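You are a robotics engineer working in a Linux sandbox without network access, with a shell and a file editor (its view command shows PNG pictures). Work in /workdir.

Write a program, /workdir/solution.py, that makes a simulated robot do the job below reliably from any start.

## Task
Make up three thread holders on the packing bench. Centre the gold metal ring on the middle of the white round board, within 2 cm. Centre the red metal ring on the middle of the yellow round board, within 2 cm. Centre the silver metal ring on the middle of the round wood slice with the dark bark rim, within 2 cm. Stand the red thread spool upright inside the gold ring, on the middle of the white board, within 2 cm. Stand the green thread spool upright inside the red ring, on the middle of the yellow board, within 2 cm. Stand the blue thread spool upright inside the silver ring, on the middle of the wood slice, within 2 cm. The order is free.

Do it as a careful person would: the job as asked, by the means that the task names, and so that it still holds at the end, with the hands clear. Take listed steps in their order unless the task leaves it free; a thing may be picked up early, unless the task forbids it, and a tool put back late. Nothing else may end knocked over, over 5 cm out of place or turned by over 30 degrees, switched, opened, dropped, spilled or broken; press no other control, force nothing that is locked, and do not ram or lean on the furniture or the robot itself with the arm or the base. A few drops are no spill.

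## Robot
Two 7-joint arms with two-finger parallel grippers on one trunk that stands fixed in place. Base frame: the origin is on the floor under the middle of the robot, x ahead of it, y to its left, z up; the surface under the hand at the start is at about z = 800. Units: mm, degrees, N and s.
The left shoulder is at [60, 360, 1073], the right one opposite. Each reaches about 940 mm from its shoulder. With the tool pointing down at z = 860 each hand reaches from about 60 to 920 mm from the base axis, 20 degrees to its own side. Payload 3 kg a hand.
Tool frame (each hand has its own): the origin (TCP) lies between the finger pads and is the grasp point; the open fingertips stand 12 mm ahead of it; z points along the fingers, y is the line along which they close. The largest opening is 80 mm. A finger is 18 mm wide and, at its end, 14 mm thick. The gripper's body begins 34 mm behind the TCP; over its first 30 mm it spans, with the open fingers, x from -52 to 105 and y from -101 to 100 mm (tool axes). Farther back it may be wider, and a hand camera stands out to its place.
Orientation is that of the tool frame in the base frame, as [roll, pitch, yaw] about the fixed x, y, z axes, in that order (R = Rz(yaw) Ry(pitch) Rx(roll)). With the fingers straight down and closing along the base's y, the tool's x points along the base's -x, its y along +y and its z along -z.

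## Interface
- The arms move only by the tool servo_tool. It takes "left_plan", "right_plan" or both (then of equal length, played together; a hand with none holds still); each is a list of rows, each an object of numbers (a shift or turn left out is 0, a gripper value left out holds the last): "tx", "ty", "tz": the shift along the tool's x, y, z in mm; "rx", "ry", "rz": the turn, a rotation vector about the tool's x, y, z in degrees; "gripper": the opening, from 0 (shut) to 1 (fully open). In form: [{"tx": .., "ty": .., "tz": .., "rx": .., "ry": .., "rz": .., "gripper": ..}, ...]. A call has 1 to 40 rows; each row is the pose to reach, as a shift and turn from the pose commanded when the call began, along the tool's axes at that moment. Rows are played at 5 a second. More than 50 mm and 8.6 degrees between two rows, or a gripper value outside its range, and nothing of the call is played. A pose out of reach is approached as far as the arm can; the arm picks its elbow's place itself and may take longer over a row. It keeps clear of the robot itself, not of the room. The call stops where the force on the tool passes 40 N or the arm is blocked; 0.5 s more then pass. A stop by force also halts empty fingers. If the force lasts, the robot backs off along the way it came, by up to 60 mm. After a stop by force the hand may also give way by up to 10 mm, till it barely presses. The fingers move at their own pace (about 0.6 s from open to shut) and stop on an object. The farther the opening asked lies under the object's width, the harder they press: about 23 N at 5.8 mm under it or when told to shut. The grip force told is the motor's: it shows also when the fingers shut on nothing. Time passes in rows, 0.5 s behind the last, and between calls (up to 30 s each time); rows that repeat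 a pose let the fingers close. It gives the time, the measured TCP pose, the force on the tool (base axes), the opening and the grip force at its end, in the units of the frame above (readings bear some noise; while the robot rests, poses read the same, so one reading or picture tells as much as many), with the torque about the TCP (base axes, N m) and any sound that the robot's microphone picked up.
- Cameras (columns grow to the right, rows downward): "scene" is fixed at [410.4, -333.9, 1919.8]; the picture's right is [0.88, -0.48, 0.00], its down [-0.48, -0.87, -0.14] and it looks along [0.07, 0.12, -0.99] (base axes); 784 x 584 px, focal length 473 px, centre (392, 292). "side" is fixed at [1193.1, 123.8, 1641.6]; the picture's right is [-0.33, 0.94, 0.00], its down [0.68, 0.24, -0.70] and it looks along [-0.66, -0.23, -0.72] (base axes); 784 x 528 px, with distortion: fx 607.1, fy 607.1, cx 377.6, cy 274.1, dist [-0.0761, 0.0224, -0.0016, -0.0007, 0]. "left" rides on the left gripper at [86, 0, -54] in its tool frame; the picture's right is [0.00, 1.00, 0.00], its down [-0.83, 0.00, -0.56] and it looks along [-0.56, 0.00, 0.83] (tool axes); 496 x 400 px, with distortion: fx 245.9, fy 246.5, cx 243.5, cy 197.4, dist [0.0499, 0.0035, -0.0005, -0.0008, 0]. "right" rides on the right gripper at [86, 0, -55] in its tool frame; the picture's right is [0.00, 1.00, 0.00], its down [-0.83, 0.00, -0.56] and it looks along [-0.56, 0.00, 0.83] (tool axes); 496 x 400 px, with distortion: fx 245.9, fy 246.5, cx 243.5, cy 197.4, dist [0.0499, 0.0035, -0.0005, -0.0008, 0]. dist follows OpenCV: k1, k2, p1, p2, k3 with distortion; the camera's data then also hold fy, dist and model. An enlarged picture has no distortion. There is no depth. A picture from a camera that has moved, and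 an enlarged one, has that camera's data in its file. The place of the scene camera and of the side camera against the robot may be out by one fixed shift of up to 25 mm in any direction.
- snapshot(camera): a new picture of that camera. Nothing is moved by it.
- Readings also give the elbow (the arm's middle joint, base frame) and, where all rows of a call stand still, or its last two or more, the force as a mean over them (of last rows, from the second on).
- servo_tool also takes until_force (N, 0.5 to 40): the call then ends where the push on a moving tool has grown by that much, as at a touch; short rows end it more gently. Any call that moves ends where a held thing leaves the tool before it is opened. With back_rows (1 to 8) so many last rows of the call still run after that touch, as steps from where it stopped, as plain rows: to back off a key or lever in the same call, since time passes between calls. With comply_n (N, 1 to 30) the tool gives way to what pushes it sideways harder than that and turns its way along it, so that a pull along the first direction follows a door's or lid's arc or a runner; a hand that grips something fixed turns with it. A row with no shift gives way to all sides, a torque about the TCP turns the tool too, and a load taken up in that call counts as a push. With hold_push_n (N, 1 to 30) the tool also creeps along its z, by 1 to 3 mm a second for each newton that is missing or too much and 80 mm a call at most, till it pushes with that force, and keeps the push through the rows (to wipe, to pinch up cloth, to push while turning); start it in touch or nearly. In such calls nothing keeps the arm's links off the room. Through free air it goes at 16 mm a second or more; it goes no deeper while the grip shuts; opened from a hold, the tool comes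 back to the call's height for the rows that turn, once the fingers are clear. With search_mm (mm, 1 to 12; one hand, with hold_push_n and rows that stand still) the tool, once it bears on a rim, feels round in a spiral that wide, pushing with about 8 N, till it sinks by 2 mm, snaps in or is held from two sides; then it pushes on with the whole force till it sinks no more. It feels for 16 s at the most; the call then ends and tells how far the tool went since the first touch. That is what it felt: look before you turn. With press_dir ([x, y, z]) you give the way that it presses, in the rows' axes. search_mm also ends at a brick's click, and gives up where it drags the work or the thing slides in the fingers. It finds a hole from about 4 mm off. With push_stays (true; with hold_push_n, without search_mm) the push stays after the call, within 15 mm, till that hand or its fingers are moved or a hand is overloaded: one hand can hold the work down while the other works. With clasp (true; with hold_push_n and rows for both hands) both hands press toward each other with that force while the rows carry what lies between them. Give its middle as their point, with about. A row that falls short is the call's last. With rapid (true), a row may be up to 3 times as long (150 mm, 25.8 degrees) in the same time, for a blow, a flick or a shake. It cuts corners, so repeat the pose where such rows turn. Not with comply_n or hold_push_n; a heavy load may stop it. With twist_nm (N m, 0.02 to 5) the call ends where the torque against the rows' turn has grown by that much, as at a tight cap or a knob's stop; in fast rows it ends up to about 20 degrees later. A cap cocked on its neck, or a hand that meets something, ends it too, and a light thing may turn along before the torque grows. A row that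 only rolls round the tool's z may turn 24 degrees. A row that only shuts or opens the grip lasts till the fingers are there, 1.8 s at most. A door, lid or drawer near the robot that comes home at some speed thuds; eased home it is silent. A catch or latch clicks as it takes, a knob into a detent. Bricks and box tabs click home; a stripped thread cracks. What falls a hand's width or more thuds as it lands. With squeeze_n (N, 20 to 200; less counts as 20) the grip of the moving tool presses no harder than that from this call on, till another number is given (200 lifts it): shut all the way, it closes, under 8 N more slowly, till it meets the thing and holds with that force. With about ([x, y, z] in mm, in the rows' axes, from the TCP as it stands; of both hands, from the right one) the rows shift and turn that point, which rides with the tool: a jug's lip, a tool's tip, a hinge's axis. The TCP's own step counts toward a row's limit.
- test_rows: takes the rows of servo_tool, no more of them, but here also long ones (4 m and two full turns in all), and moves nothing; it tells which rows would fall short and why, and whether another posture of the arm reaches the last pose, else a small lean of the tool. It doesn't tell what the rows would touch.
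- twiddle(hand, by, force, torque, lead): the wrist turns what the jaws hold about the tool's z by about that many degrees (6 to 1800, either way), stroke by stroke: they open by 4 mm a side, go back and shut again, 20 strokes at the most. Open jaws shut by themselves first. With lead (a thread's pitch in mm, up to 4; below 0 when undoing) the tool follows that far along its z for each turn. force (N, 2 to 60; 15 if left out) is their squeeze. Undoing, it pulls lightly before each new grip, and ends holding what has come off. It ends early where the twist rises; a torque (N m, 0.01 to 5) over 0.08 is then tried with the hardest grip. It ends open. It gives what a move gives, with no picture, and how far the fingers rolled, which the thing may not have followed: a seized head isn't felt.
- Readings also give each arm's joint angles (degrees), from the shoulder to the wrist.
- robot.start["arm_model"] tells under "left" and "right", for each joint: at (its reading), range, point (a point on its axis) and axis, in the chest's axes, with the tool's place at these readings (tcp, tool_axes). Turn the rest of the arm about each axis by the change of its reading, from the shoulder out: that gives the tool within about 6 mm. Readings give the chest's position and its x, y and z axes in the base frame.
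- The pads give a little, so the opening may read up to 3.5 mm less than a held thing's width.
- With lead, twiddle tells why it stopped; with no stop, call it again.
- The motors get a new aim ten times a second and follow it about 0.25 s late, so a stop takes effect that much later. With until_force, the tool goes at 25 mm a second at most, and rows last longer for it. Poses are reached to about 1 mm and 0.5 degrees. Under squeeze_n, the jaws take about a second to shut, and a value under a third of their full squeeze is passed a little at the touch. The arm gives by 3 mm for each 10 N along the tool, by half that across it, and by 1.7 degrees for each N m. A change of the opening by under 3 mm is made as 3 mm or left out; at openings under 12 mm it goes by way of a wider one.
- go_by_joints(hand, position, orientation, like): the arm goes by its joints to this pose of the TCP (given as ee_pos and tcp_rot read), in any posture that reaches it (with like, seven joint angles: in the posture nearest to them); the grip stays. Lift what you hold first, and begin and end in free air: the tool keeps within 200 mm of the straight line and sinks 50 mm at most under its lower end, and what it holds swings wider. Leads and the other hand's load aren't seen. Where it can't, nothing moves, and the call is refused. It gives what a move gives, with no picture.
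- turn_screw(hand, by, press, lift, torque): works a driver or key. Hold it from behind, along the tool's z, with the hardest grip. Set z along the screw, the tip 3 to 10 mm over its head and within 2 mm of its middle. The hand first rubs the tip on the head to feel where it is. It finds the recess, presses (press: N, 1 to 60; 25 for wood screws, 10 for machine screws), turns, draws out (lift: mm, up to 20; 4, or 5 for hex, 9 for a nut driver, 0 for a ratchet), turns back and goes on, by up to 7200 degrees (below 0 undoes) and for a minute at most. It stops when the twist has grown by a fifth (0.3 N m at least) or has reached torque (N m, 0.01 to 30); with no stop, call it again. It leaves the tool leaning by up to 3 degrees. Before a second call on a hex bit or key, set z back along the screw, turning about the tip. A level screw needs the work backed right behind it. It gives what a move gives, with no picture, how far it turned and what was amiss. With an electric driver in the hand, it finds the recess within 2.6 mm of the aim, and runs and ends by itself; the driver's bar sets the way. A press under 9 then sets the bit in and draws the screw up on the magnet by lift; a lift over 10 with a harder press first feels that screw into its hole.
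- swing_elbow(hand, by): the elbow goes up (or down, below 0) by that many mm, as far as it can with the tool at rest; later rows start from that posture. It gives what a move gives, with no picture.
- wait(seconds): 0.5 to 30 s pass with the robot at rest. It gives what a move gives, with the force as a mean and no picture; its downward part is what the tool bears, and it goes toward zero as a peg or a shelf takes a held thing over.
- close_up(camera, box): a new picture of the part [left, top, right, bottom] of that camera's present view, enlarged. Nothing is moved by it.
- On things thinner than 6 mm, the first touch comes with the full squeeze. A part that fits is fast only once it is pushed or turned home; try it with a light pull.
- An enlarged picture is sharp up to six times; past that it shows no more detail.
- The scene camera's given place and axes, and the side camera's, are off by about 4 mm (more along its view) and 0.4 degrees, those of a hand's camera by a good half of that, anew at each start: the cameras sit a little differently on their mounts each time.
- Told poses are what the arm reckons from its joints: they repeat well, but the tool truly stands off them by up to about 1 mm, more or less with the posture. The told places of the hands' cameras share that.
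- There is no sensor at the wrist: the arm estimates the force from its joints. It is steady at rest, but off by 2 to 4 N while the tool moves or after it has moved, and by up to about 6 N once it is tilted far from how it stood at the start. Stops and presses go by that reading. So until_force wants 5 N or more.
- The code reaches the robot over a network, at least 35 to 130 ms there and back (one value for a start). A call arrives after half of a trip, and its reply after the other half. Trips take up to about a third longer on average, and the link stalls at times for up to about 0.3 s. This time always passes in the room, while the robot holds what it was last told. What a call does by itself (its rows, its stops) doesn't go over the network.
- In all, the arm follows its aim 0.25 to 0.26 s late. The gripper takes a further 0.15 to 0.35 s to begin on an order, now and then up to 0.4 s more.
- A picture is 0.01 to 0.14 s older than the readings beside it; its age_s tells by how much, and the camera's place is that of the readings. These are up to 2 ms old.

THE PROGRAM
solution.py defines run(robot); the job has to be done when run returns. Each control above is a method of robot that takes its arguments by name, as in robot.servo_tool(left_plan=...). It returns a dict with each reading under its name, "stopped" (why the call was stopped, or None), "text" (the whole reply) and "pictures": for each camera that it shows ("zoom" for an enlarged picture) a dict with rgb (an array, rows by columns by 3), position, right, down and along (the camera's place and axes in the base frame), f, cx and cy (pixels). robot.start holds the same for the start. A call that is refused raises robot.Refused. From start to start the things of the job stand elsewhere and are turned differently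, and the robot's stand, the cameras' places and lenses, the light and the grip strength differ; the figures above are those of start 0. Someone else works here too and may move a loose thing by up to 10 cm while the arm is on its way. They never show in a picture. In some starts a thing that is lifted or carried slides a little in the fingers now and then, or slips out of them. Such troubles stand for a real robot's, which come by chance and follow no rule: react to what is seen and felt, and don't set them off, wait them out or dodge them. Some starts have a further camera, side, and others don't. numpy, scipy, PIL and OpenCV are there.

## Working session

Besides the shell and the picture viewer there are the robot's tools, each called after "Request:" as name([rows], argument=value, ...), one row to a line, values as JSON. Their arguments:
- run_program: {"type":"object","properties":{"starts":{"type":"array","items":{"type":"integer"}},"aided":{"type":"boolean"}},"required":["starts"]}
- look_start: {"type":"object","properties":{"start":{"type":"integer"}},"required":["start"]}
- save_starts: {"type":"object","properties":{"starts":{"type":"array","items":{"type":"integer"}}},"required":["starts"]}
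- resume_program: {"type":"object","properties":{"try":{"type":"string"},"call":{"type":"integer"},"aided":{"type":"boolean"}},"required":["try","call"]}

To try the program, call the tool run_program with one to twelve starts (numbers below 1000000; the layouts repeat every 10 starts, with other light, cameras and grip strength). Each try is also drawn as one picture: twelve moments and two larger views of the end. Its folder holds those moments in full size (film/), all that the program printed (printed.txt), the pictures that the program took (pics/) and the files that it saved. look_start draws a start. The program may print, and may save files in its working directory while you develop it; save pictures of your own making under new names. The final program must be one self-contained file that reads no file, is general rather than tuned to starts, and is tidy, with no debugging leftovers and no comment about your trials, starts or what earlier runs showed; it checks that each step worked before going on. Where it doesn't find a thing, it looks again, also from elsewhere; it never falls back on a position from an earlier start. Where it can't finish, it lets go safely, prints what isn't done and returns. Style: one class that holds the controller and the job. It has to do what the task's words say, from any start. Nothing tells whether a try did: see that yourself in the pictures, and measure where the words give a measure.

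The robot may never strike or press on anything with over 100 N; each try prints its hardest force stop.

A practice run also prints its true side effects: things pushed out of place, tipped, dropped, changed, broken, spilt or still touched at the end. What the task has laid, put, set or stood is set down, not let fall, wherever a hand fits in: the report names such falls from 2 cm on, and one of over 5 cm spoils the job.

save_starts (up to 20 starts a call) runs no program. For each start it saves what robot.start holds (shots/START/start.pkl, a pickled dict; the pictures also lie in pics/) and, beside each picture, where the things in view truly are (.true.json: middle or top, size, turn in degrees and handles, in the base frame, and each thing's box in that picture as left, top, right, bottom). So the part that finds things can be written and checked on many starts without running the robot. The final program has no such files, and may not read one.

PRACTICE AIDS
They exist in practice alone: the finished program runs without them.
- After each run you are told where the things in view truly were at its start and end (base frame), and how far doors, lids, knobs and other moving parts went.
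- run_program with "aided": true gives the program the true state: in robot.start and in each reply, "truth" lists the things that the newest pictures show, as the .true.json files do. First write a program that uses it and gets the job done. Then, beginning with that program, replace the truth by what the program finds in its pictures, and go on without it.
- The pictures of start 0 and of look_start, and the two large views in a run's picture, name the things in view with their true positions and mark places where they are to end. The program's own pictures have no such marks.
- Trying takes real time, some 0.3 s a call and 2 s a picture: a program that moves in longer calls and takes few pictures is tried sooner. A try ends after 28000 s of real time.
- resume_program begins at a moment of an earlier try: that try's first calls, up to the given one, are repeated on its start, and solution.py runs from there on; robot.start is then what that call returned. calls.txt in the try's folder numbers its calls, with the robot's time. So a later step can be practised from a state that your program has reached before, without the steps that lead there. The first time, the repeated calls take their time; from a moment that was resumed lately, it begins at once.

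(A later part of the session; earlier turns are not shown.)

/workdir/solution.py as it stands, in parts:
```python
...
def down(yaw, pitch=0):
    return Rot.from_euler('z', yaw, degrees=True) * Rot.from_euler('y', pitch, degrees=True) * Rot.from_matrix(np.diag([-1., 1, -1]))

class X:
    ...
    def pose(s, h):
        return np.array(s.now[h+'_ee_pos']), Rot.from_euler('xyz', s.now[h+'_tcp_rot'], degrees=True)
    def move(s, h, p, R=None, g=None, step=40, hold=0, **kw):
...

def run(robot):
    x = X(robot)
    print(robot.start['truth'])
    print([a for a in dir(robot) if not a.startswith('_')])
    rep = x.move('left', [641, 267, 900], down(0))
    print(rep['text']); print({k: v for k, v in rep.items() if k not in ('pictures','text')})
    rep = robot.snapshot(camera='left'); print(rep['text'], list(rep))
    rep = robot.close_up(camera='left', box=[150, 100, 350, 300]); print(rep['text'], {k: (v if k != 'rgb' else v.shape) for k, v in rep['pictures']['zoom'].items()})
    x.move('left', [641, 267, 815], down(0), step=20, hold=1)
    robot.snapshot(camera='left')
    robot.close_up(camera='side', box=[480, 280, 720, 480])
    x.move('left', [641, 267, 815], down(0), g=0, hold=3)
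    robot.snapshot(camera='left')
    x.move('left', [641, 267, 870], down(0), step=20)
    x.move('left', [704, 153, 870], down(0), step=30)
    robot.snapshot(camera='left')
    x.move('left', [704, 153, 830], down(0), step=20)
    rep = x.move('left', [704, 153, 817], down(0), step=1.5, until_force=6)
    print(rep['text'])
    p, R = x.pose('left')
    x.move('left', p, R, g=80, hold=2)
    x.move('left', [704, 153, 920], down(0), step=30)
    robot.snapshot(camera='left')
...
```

View /workdir/runs/002_start0/film.png

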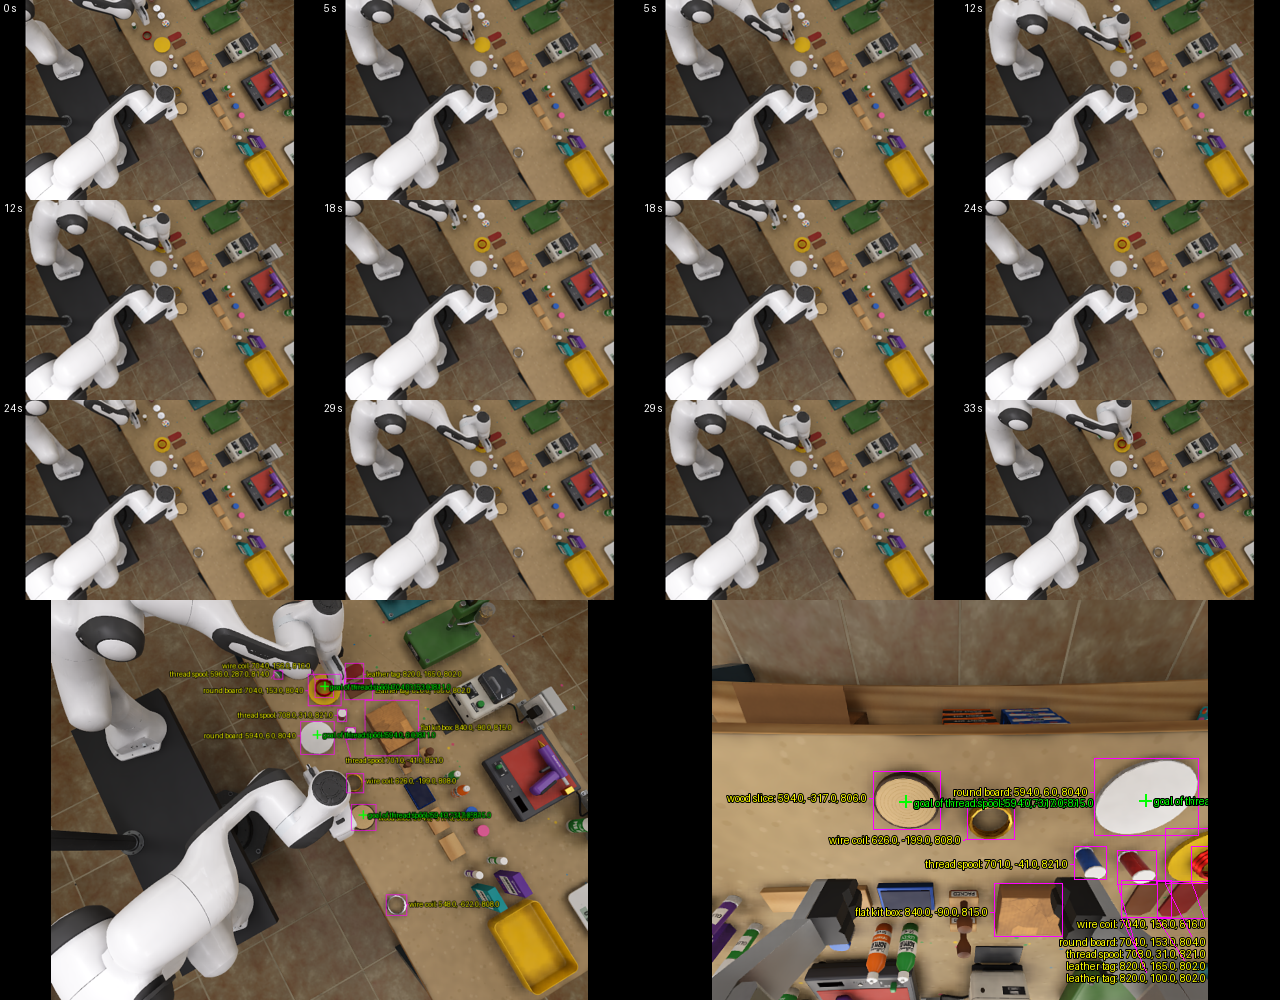

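```bash
cd /workdir; cat > mont.py <<'E'
import sys,cv2,numpy as np,os
def mont(files,out,cols=4,w=496,h=400):
    ims=[]
    for f in files:
        im=cv2.imread(f) if isinstance(f,str) else f
        s=min(w/im.shape[1],h/im.shape[0]); im=cv2.resize(im,None,fx=s,fy=s,interpolation=cv2.INTER_AREA if s<1 else cv2.INTER_CUBIC)
        c=np.zeros((h,w,3),np.uint8); c[:im.shape[0],:im.shape[1]]=im[:h,:w]
        if isinstance(f,str): cv2.putText(c,os.path.basename(f)[:-4],(5,18),0,0.55,(0,0,255),2)
        ims.append(c)
    while len(ims)%cols: ims.append(np.zeros((h,w,3),np.uint8))
    cv2.imwrite(out,np.vstack([np.hstack(ims[i:i+cols]) for i in range(0,len(ims),cols)]))
if __name__=='__main__':
    mont(sys.argv[3:],sys.argv[1],int(sys.argv[2]))
E
python3 mont.py view/a.png 4 $(ls runs/002_start0/pics/*.png | grep -v 000_ | grep -v -e 002_ -e 037_ ; ) ; python3 mont.py view/a.png 4 $(ls runs/002_start0/pics/0{03,05,06,09,12,21,22,24,26,27,31,37}*.png)
```

```text
Traceback (most recent call last):
  File "/workdir/mont.py", line 13, in <module>
    mont(sys.argv[3:],sys.argv[1],int(sys.argv[2]))
    ~~~~^^^^^^^^^^^^^^^^^^^^^^^^^^^^^^^^^^^^^^^^^^^
  File "/workdir/mont.py", line 11, in mont
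    cv2.imwrite(out,np.vstack([np.hstack(ims[i:i+cols]) for i in range(0,len(ims),cols)]))
                    ~~~~~~~~~^^^^^^^^^^^^^^^^^^^^^^^^^^^^^^^^^^^^^^^^^^^^^^^^^^^^^^^^^^^^
ValueError: need at least one array to concatenate
```

View /workdir/view/a.png

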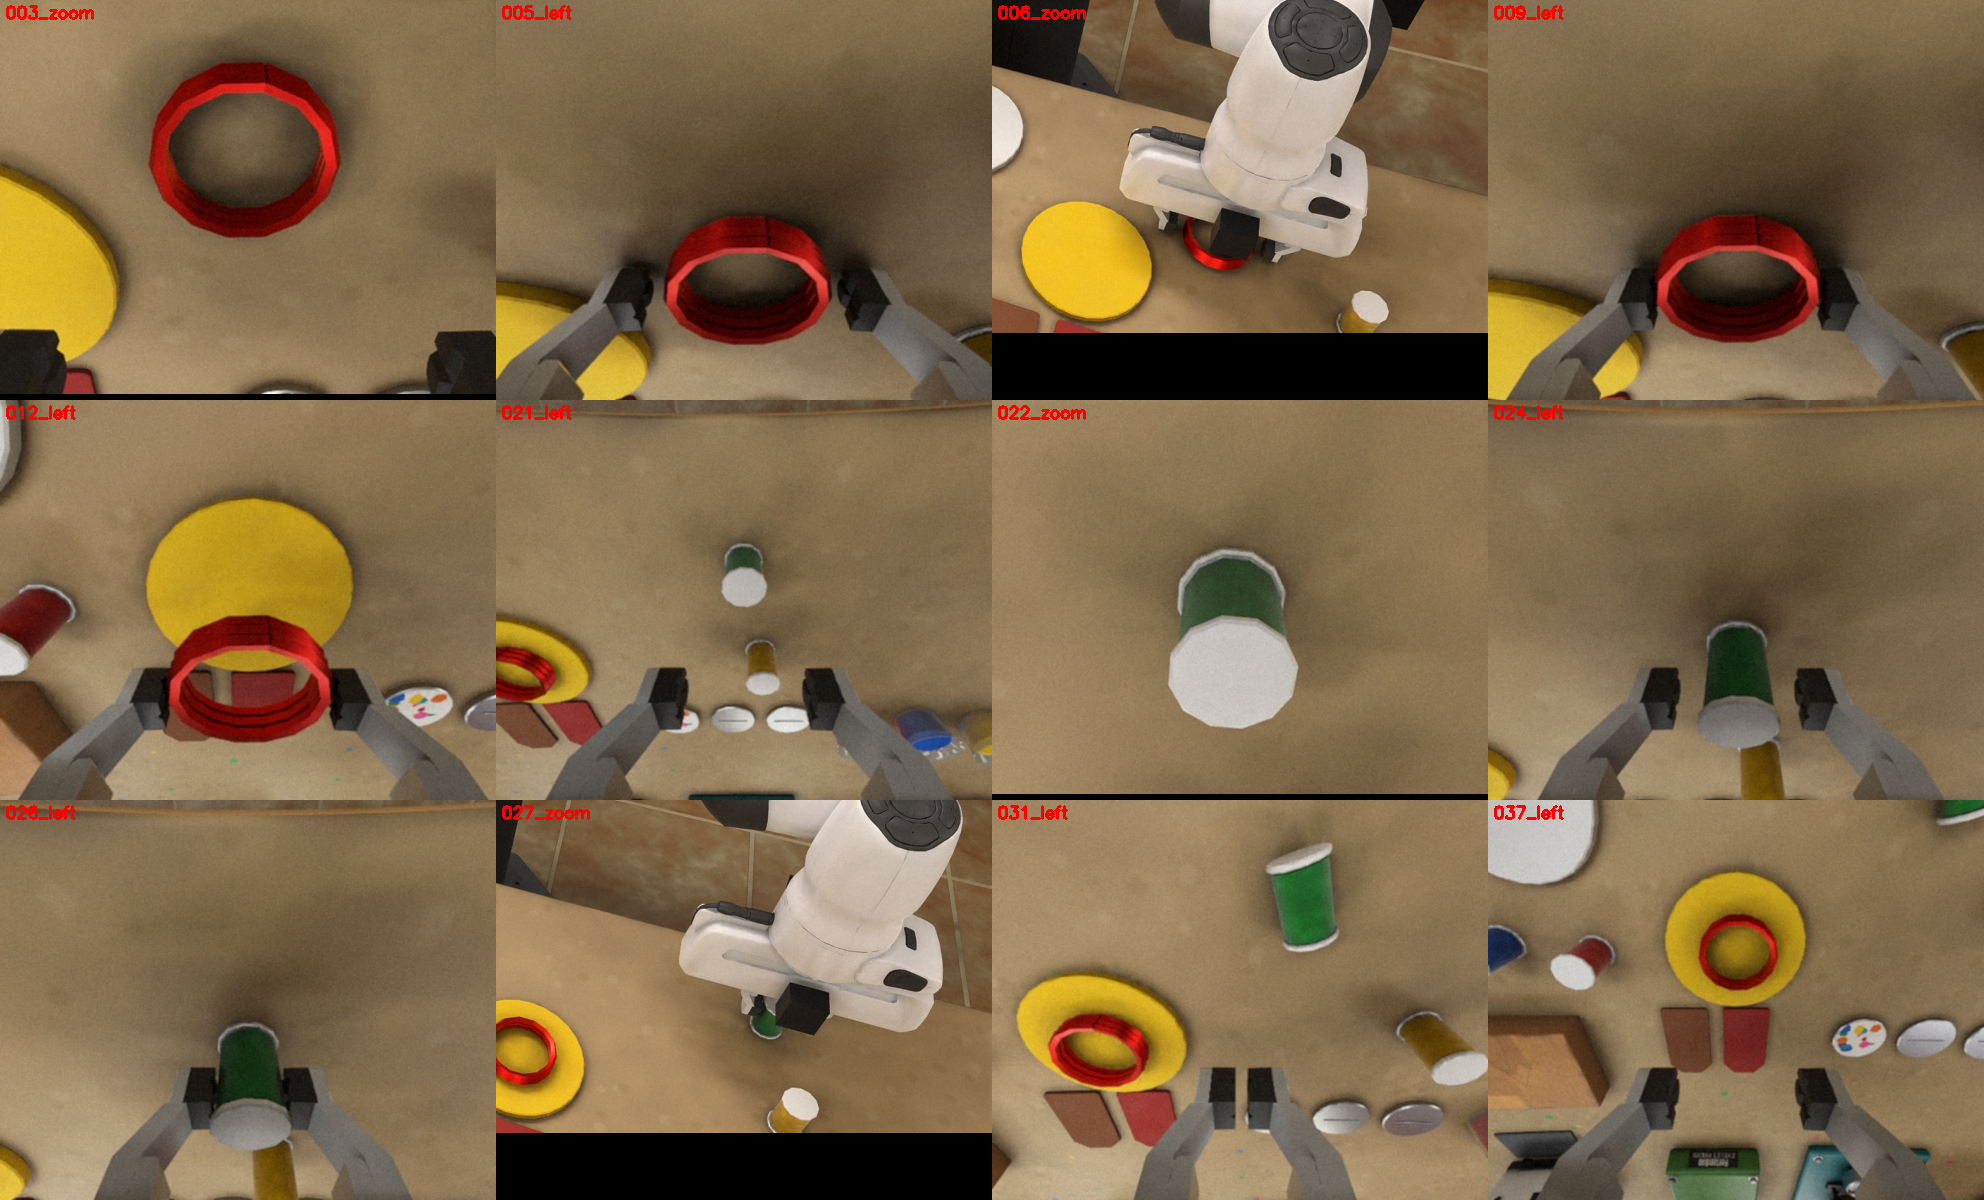

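```bash
cd /workdir; cp solution.py exp1.py; python3 - <<'E'
s=open('exp1.py').read()
s=s[:s.index('def run(robot)')]
open('base.py','w').write(s)
s+='''
def run(robot):
    x = X(robot)
    x.move('left', [600, 200, 1000], down(0))
    x.move('right', [600, -150, 1100], down(90, -56))
    robot.snapshot(camera='right')
    robot.close_up(camera='right', box=[120, 90, 370, 290])
    x.move('left', [600, 200, 1000], down(90))
    robot.close_up(camera='right', box=[120, 90, 370, 290])
    x.move('left', [600, 200, 1000], down(0))
    x.move('left', [600, 200, 1000], down(-90))
    robot.close_up(camera='right', box=[120, 90, 370, 290])
    x.move('left', [600, 200, 1000], down(0), g=30)
    robot.close_up(camera='right', box=[170, 130, 320, 250])
'''
open('solution.py','w').write(s)
E
```

```text
(no output)
```

Request:
run_program(starts=[0], aided=true)

```text
start 0: the program ran to its end; ended at 17 s after 11 calls; force stops 0; side effects: none; picture: runs/003_start0/film.png
truly, at the start (base frame, mm): wire coil middle [626.0, -199.0, 808.0], turned -113.0 degrees; round board middle [594.0, 6.0, 804.0], turned 172.0 degrees; wire coil middle [641.0, 267.0, 808.0], turned 169.0 degrees; round board middle [704.0, 153.0, 804.0], turned 89.0 degrees; wire coil middle [548.0, -622.0, 808.0], turned 71.0 degrees; wood slice middle [594.0, -317.0, 806.0], turned 88.0 degrees; thread spool middle [708.0, 31.0, 821.0], turned -134.0 degrees; thread spool middle [591.0, 373.0, 821.0], turned 69.0 degrees; thread spool middle [701.0, -41.0, 821.0], turned 109.0 degrees; thread spool middle [690.0, 390.0, 821.0], turned 90.0 degrees; badge front middle [810.0, 290.0, 803.0], turned 90.0 degrees; badge back middle [810.0, 360.0, 803.0], turned 90.0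 degrees; leather tag middle [820.0, 165.0, 802.0], turned -90.0 degrees; badge back middle [810.0, 430.0, 803.0], turned 90.0 degrees; leather tag middle [820.0, 100.0, 802.0], turned -90.0 degrees; paint pot middle [810.0, 510.0, 818.0], turned 90.0 degrees
truly, at the end (base frame, mm): wire coil middle [626.0, -199.0, 808.0], turned -113.0 degrees; round board middle [594.0, 6.0, 804.0], turned 172.0 degrees; wire coil middle [641.0, 267.0, 808.0], turned 169.0 degrees; round board middle [704.0, 153.0, 804.0], turned 89.0 degrees; wire coil middle [548.0, -622.0, 808.0], turned 71.0 degrees; wood slice middle [594.0, -317.0, 806.0], turned 88.0 degrees; thread spool middle [708.0, 31.0, 821.0], turned -134.0 degrees; thread spool middle [591.0, 373.0, 821.0], turned 69.0 degrees; thread spool middle [701.0, -41.0, 821.0], turned 109.0 degrees; thread spool middle [690.0, 390.0, 821.0], turned 90.0 degrees; leather tag middle [820.0, 165.0, 802.0], turned -90.0 degrees; badge front middle [810.0, 290.0, 803.0], turned 90.0 degrees; leather tag middle [820.0, 100.0, 802.0], turned -90.0 degrees; badge back middle [810.0, 360.0, 803.0], turned 90.0 degrees; rubber stamp middle [810.0, -235.0, 835.0], turned -90.0 degrees; badge back middle [810.0, 430.0, 803.0], turned 90.0 degrees
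move t 1.4 stopped None pics []
   want [ 600  200 1000] got [600.4, 199.4, 999.8] [179.9, -0.1, -179.9] F [1.2, -0.1, -0.6] w 80.0 0.0 real 3.1
move t 4.5 stopped None pics []
   want [ 600 -150 1100] got [599.6, -150.6, 1100.9] [-179.7, 56.2, -89.8] F [-3.3, -2.3, 2.2] w 80.0 0.0 real 4.5
move t 7.7 stopped None pics []
   want [ 600  200 1000] got [600.1, 200.4, 999.9] [179.9, 0.2, -90.1] F [1.9, 0.5, -0.6] w 80.0 0.0 real 3.8
move t 10.8 stopped None pics []
   want [ 600  200 1000] got [600.3, 200.5, 999.9] [-179.9, -0.1, 179.8] F [2.0, 0.5, 0.3] w 80.0 0.0 real 4.1
move t 13.7 stopped None pics []
   want [ 600  200 1000] got [599.8, 199.5, 1000.1] [179.9, 0.2, 89.9] F [2.0, 0.6, -0.2] w 80.0 0.1 real 8.6
move t 16.8 stopped None pics []
   want [ 600  200 1000] got [599.9, 199.6, 1000.2] [179.8, 0.4, -179.8] F [1.3, 0.6, -1.8] w 29.5 0.0 real 10.3
```

```bash
cd /workdir; cat > /tmp/g.py <<'E'
import glob,json,cv2,numpy as np
from mont import mont
fs=sorted(glob.glob('runs/003_start0/pics/*zoom.png')); out=[]
for f in fs:
    c=json.load(open(f[:-3]+'json')); im=cv2.imread(f); im=cv2.resize(im,None,fx=2,fy=2,interpolation=cv2.INTER_CUBIC)
    def pr(p):
        d=np.array(p)-c['position']; z=d@c['along']
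        return (int(2*(c['cx']+c['f']*(d@c['right'])/z)),int(2*(c['cy']+c['f']*(d@c['down'])/z)))
    for x in range(-140,141,20):
        cv2.line(im,pr([600+x,200,980]),pr([600+x,200,1200]),(0,255,255) if x else (0,0,255),1); cv2.putText(im,str(-x),pr([600+x-5,200,972]),0,.45,(0,255,0),1)
    for z in range(-20,201,20):
        cv2.line(im,pr([460,200,1000+z]),pr([740,200,1000+z]),(0,255,255) if z else (0,0,255),1); cv2.putText(im,str(z),pr([700,200,1000+z]),0,.45,(0,255,0),1)
    out.append(im)
mont(out,'view/a.png',2,992,790)
E
PYTHONPATH=. python3 /tmp/g.py
```

```text
Traceback (most recent call last):
  File "/tmp/g.py", line 1, in <module>
    import glob,json,cv2,numpy as np
ModuleNotFoundError: No module named 'cv2'
```

View /workdir/view/a.png

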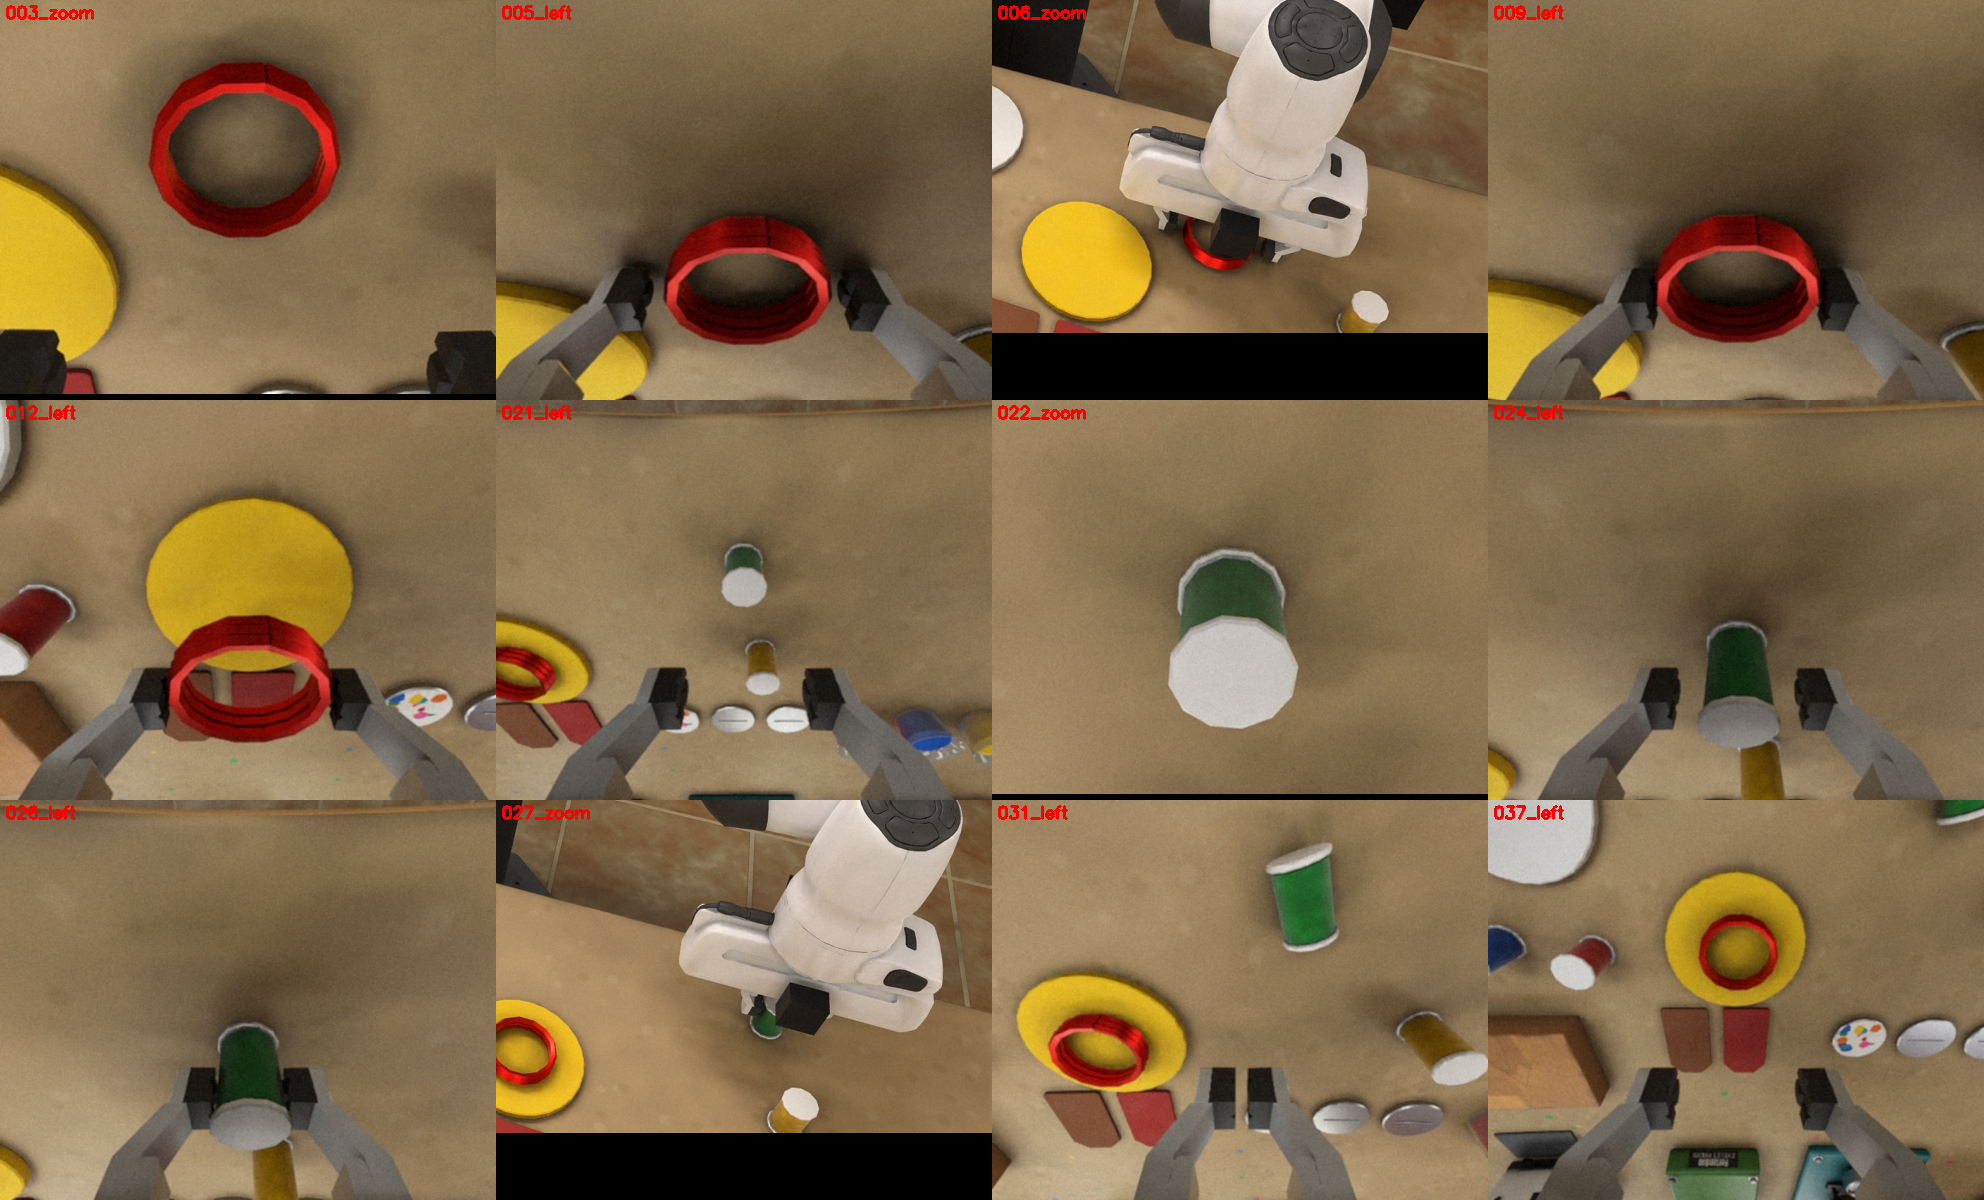

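```bash
cd /workdir; mkdir -p dev; cp mont.py dev/; cp /tmp/g.py dev/g.py; python3 dev/g.py && python3 -c "
import cv2
im=cv2.imread('view/a.png'); cv2.imwrite('view/a.png',cv2.resize(im,None,fx=.8,fy=.8,interpolation=cv2.INTER_AREA))"
```

```text
(no output)
```

View /workdir/view/a.png

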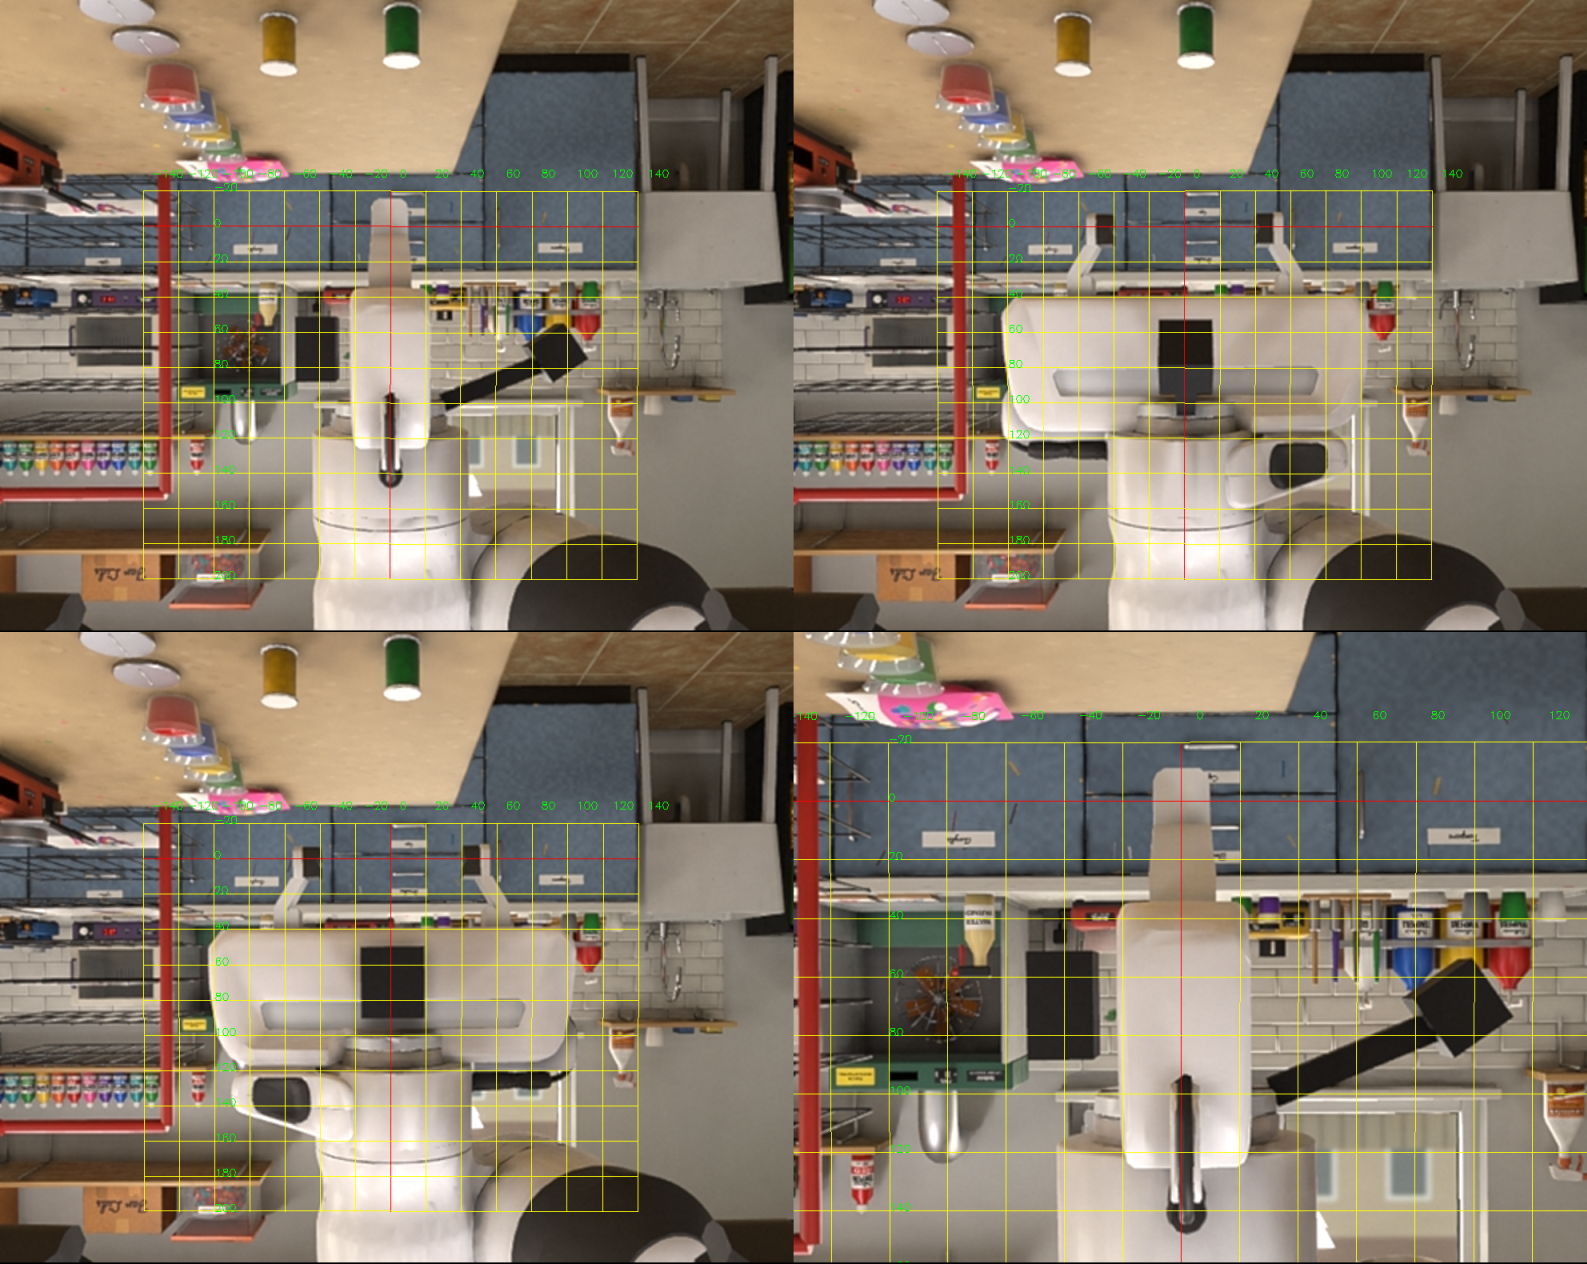

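```bash
cd /workdir; cp base.py solution.py; cat >> solution.py <<'E'

def run(robot):
    x = X(robot)
    import cv2
    x.move('left', [596, 287, 920], down(0), g=55)
    rep = robot.close_up(camera='left', box=[170, 100, 330, 240])
    c = rep['pictures']['zoom']; im = c['rgb'].astype(float)
    m = (im[..., 1] > im[..., 0] * 1.3)
    v, u = np.nonzero(m)
    d = c['along'] + np.outer((u - c['cx']) / c['f'], c['right']) + np.outer((v - c['cy']) / c['f'], c['down'])
    P = (c['position'] + d * ((816 - c['position'][2]) / d[:, 2])[:, None])[:, :2]
    ax = np.linalg.svd(P - P.mean(0), full_matrices=False)[2][0]
    if ax[0] < 0: ax = -ax
    yaw = np.degrees(np.arctan2(ax[1], ax[0])); print('axis', ax, yaw, P.mean(0))
    for p1, p2, off in ((-25, 65, 6), (50, -40, -8))[MODE:MODE+1]:
        g = np.r_[np.array([596, 287]) + ax * off, 816.5]
        x.move('left', g + [0, 0, 50], down(yaw, p1))
        x.move('left', g, down(yaw, p1), step=5, until_force=8)
        robot.snapshot(camera='left')
        x.move('left', g, down(yaw, p1), g=0, hold=3)
        robot.snapshot(camera='left')
        x.move('left', g + [0, 0, 40], down(yaw, p1), step=15)
        x.move('left', [580, 287, 850], down(yaw, p2), step=15)
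        robot.snapshot(camera='left')
        robot.close_up(camera='side', box=[480, 250, 784, 480])
        x.move('left', [580, 287, 820], down(yaw, p2), step=1.5, until_force=6)
        p, R = x.pose('left')
        x.move('left', p, R, g=55, hold=2)
        robot.close_up(camera='side', box=[480, 250, 784, 480])
        x.move('left', p + R.apply([0, 0, -35]) + [0, 0, 25], R, step=15)
        x.move('left', [580, 287, 930], down(0))
        rep = robot.close_up(camera='left', box=[170, 100, 330, 240])
        print([t for t in rep['truth'] if t['name'] == 'thread spool'])
MODE = 0
E
```

```text
(no output)
```

Request:
resume_program(try="002_start0", call=32, aided=true)

```text
start 0: the program ran to its end; ended at 54 s after 17 calls; force stops 0; side effects: none; picture: runs/004_start0/film.png
truly, at the start (base frame, mm): wire coil middle [626.0, -199.0, 808.0], turned -113.0 degrees; round board middle [594.0, 6.0, 804.0], turned 172.0 degrees; wire coil middle [641.0, 267.0, 808.0], turned 169.0 degrees; round board middle [704.0, 153.0, 804.0], turned 89.0 degrees; wire coil middle [548.0, -622.0, 808.0], turned 71.0 degrees; wood slice middle [594.0, -317.0, 806.0], turned 88.0 degrees; thread spool middle [708.0, 31.0, 821.0], turned -134.0 degrees; thread spool middle [591.0, 373.0, 821.0], turned 69.0 degrees; thread spool middle [701.0, -41.0, 821.0], turned 109.0 degrees; thread spool middle [690.0, 390.0, 821.0], turned 90.0 degrees; badge front middle [810.0, 290.0, 803.0], turned 90.0 degrees; badge back middle [810.0, 360.0, 803.0], turned 90.0 degrees; leather tag middle [820.0, 165.0, 802.0], turned -90.0 degrees; badge back middle [810.0, 430.0, 803.0], turned 90.0 degrees; leather tag middle [820.0, 100.0, 802.0], turned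 -90.0 degrees; paint pot middle [810.0, 510.0, 818.0], turned 90.0 degrees
truly, at the end (base frame, mm): wire coil middle [626.0, -199.0, 808.0], turned -113.0 degrees; round board middle [594.0, 6.0, 804.0], turned 172.0 degrees; wire coil middle [704.0, 156.0, 816.0], turned 169.0 degrees; round board middle [704.0, 153.0, 804.0], turned 89.0 degrees; wire coil middle [548.0, -622.0, 808.0], turned 71.0 degrees; wood slice middle [594.0, -317.0, 806.0], turned 88.0 degrees; thread spool middle [708.0, 31.0, 821.0], turned -134.0 degrees; thread spool middle [578.0, 286.0, 821.0], turned 69.0 degrees; thread spool middle [701.0, -41.0, 821.0], turned 109.0 degrees; thread spool middle [690.0, 390.0, 821.0], turned 90.0 degrees; badge front middle [810.0, 290.0, 803.0], turned 90.0 degrees; badge back middle [810.0, 360.0, 803.0], turned 90.0 degrees; leather tag middle [820.0, 165.0, 802.0], turned -90.0 degrees; badge back middle [810.0, 430.0, 803.0], turned 90.0 degrees; leather tag middle [820.0, 100.0, 802.0], turned -90.0 degrees; paint pot middle [810.0, 510.0, 818.0], turned 90.0 degrees
move t 34.1 stopped None pics []
   want [596 287 920] got [595.1, 286.7, 919.8] [180.0, 0.0, -179.7] F [1.3, 0.3, 1.0] w 55.4 0.0 real 2.3
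axis [0.96616729 0.25791621] 14.946453347428116 [599.07914894 290.28234598]
move t 35.6 stopped None pics []
   want [601.8 288.5 866.5] got [601.4, 288.4, 867.5] [-179.9, 25.1, -164.8] F [1.2, -0.6, 0.0] w 55.4 0.1 real 2.6
move t 38.3 stopped None pics []
   want [601.8 288.5 816.5] got [602.4, 288.3, 816.2] [179.7, 24.7, -165.5] F [2.9, 2.4, 1.8] w 55.4 0.0 real 5.1
move t 39.8 stopped None pics []
   want [601.8 288.5 816.5] got [601.1, 289.2, 816.5] [-179.9, 25.0, -164.9] F [2.9, 2.4, 2.5] w 29.9 23.4 real 2.2
move t 41.0 stopped None pics []
   want [601.8 288.5 856.5] got [602.3, 288.9, 856.1] [-180.0, 25.0, -164.9] F [1.2, 0.2, 2.0] w 29.9 23.2 real 3.2
move t 44.2 stopped None pics []
   want [580 287 850] got [579.3, 286.8, 850.8] [-179.7, -65.1, -165.3] F [3.0, -0.1, 0.0] w 29.1 23.3 real 8.0
move t 48.6 stopped stopped in row 18 (left hand): the force on the tool changed by as much as was asked; the commanded pose now lies on the row's line, as far along as the tool got pics []
   want [580 287 820] got [580.4, 286.3, 827.5] [-180.0, -64.8, -165.0] F [2.7, -1.0, -0.4] w 29.1 22.3 real 6.4
move t 50.2 stopped None pics []
   want [580.4 286.3 827.5] got [580.4, 286.4, 827.5] [180.0, -64.9, -165.0] F [3.0, -1.1, -0.9] w 55.1 0.0 real 1.7
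move t 51.9 stopped None pics []
   want [611.  294.5 867.4] got [610.9, 294.5, 867.9] [-180.0, -64.8, -165.0] F [1.5, -0.7, -2.6] w 55.1 0.0 real 1.3
move t 54.2 stopped None pics []
   want [580 287 930] got [580.1, 287.2, 929.3] [-179.8, 0.1, 179.6] F [1.9, 1.1, -0.2] w 55.1 0.0 real 2.1
[{'name': 'thread spool', 'centre': [708.0, 31.0, 821.0], 'size': [30.0, 29.0, 42.0], 'yaw': -134.0, 'tilt': 0, 'foot_top_z': [800.0, 842.0]}, {'name': 'thread spool', 'centre': [578.0, 286.0, 821.0], 'size': [30.0, 29.0, 42.0], 'yaw': 69.0, 'tilt': 0, 'foot_top_z': [800.0, 842.0]}, {'name': 'thread spool', 'centre': [701.0, -41.0, 821.0], 'size': [30.0, 29.0, 42.0], 'yaw': 109.0, 'tilt': 0, 'foot_top_z': [800.0, 842.0]}, {'name': 'thread spool', 'centre': [690.0, 390.0, 821.0], 'size': [30.0, 29.0, 42.0], 'yaw': 90.0, 'tilt': 0, 'foot_top_z': [800.0, 842.0]}]
```

```bash
cd /workdir; sed -i 's/^MODE = 0/MODE = 1/' solution.py
```

```text
(no output)
```

Request:
resume_program(try="002_start0", call=32, aided=true)

```text
start 0: the program ran to its end; ended at 55 s after 17 calls; force stops 0; side effects: thread spool tipped; picture: runs/005_start0/film.png
truly, at the start (base frame, mm): wire coil middle [626.0, -199.0, 808.0], turned -113.0 degrees; round board middle [594.0, 6.0, 804.0], turned 172.0 degrees; wire coil middle [641.0, 267.0, 808.0], turned 169.0 degrees; round board middle [704.0, 153.0, 804.0], turned 89.0 degrees; wire coil middle [548.0, -622.0, 808.0], turned 71.0 degrees; wood slice middle [594.0, -317.0, 806.0], turned 88.0 degrees; thread spool middle [708.0, 31.0, 821.0], turned -134.0 degrees; thread spool middle [591.0, 373.0, 821.0], turned 69.0 degrees; thread spool middle [701.0, -41.0, 821.0], turned 109.0 degrees; thread spool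 middle [690.0, 390.0, 821.0], turned 90.0 degrees; badge front middle [810.0, 290.0, 803.0], turned 90.0 degrees; badge back middle [810.0, 360.0, 803.0], turned 90.0 degrees; leather tag middle [820.0, 165.0, 802.0], turned -90.0 degrees; badge back middle [810.0, 430.0, 803.0], turned 90.0 degrees; leather tag middle [820.0, 100.0, 802.0], turned -90.0 degrees; paint pot middle [810.0, 510.0, 818.0], turned 90.0 degrees
truly, at the end (base frame, mm): wire coil middle [626.0, -199.0, 808.0], turned -113.0 degrees; round board middle [594.0, 6.0, 804.0], turned 172.0 degrees; wire coil middle [704.0, 156.0, 816.0], turned 169.0 degrees; round board middle [704.0, 153.0, 804.0], turned 89.0 degrees; wire coil middle [548.0, -622.0, 808.0], turned 71.0 degrees; wood slice middle [594.0, -317.0, 806.0], turned 88.0 degrees; thread spool middle [708.0, 31.0, 821.0], turned -134.0 degrees; thread spool middle [583.0, 288.0, 821.0], turned 142.0 degrees; thread spool middle [701.0, -41.0, 821.0], turned 109.0 degrees; thread spool middle [690.0, 390.0, 821.0], turned 90.0 degrees; badge front middle [810.0, 290.0, 803.0], turned 90.0 degrees; badge back middle [810.0, 360.0, 803.0], turned 90.0 degrees; leather tag middle [820.0, 165.0, 802.0], turned -90.0 degrees; badge back middle [810.0, 430.0, 803.0], turned 90.0 degrees; leather tag middle [820.0, 100.0, 802.0], turned -90.0 degrees; paint pot middle [810.0, 510.0, 818.0], turned 90.0 degrees
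move t 34.1 stopped None pics []
   want [596 287 920] got [595.2, 287.2, 919.5] [-180.0, 0.0, -179.7] F [1.2, 0.2, 0.9] w 55.4 0.1 real 1.5
axis [0.96604512 0.25837343] 14.973569108077424 [599.40385821 290.22411779]
move t 36.1 stopped None pics []
   want [588.3 284.9 866.5] got [588.3, 284.5, 868.0] [179.8, -50.0, -165.1] F [-0.1, 0.4, -1.5] w 55.4 0.1 real 1.7
move t 38.9 stopped None pics []
   want [588.3 284.9 816.5] got [588.3, 284.6, 816.4] [179.8, -50.1, -164.7] F [2.1, 1.0, 0.8] w 55.4 0.0 real 2.3
move t 40.4 stopped None pics []
   want [588.3 284.9 816.5] got [588.4, 285.5, 816.1] [-179.4, -50.1, -165.3] F [3.1, 0.2, 0.7] w 29.9 23.1 real 1.2
move t 41.6 stopped None pics []
   want [588.3 284.9 856.5] got [588.5, 284.3, 856.1] [179.5, -50.0, -164.9] F [0.8, -0.5, 0.2] w 29.9 22.6 real 1.4
move t 44.6 stopped None pics []
   want [580 287 850] got [579.5, 286.7, 850.3] [-179.3, 40.0, -164.5] F [3.5, -0.1, 1.9] w 29.6 23.1 real 3.3
move t 49.6 stopped None pics []
   want [580 287 820] got [580.4, 287.6, 820.3] [179.8, 40.0, -165.0] F [3.3, -0.4, 1.6] w 29.6 23.8 real 5.1
move t 51.2 stopped None pics []
   want [580.4 287.6 820.3] got [580.4, 287.7, 820.4] [179.8, 40.0, -165.0] F [3.0, -0.2, 2.0] w 54.6 0.0 real 1.3
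move t 52.6 stopped None pics []
   want [558.7 281.7 872.1] got [558.2, 280.9, 871.4] [179.9, 40.0, -165.0] F [2.9, 1.0, 1.7] w 54.6 0.0 real 1.3
move t 54.4 stopped None pics []
   want [580 287 930] got [579.9, 287.3, 930.6] [-179.9, 0.0, 179.9] F [1.5, 0.7, -0.1] w 54.6 0.1 real 1.6
[{'name': 'thread spool', 'centre': [708.0, 31.0, 821.0], 'size': [30.0, 29.0, 42.0], 'yaw': -134.0, 'tilt': 0, 'foot_top_z': [800.0, 842.0]}, {'name': 'thread spool', 'centre': [583.0, 288.0, 821.0], 'size': [30.0, 29.0, 42.0], 'yaw': 142.0, 'tilt': 180, 'foot_top_z': [800.0, 842.0]}, {'name': 'thread spool', 'centre': [701.0, -41.0, 821.0], 'size': [30.0, 29.0, 42.0], 'yaw': 109.0, 'tilt': 0, 'foot_top_z': [800.0, 842.0]}, {'name': 'thread spool', 'centre': [690.0, 390.0, 821.0], 'size': [30.0, 29.0, 42.0], 'yaw': 90.0, 'tilt': 0, 'foot_top_z': [800.0, 842.0]}]
```

```bash
cd /workdir; ls runs/004_start0/pics runs/005_start0/pics | grep png | tr '\n' ' '; python3 mont.py view/a.png 4 $(ls runs/004_start0/pics/*.png | grep -v /000_ | tail -7 | sed -n '1p;3p;5p;7p') $(ls runs/005_start0/pics/*.png | grep -v /000_| tail -7 | sed -n '3p;4p;5p;7p')
```

```text
038_left.png 040_zoom.png 044_left.png 046_left.png 050_left.png 051_zoom.png 055_zoom.png 059_zoom.png 039_left.png 041_zoom.png 045_left.png 047_left.png 051_left.png 052_zoom.png 056_zoom.png 059_zoom.png 
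```

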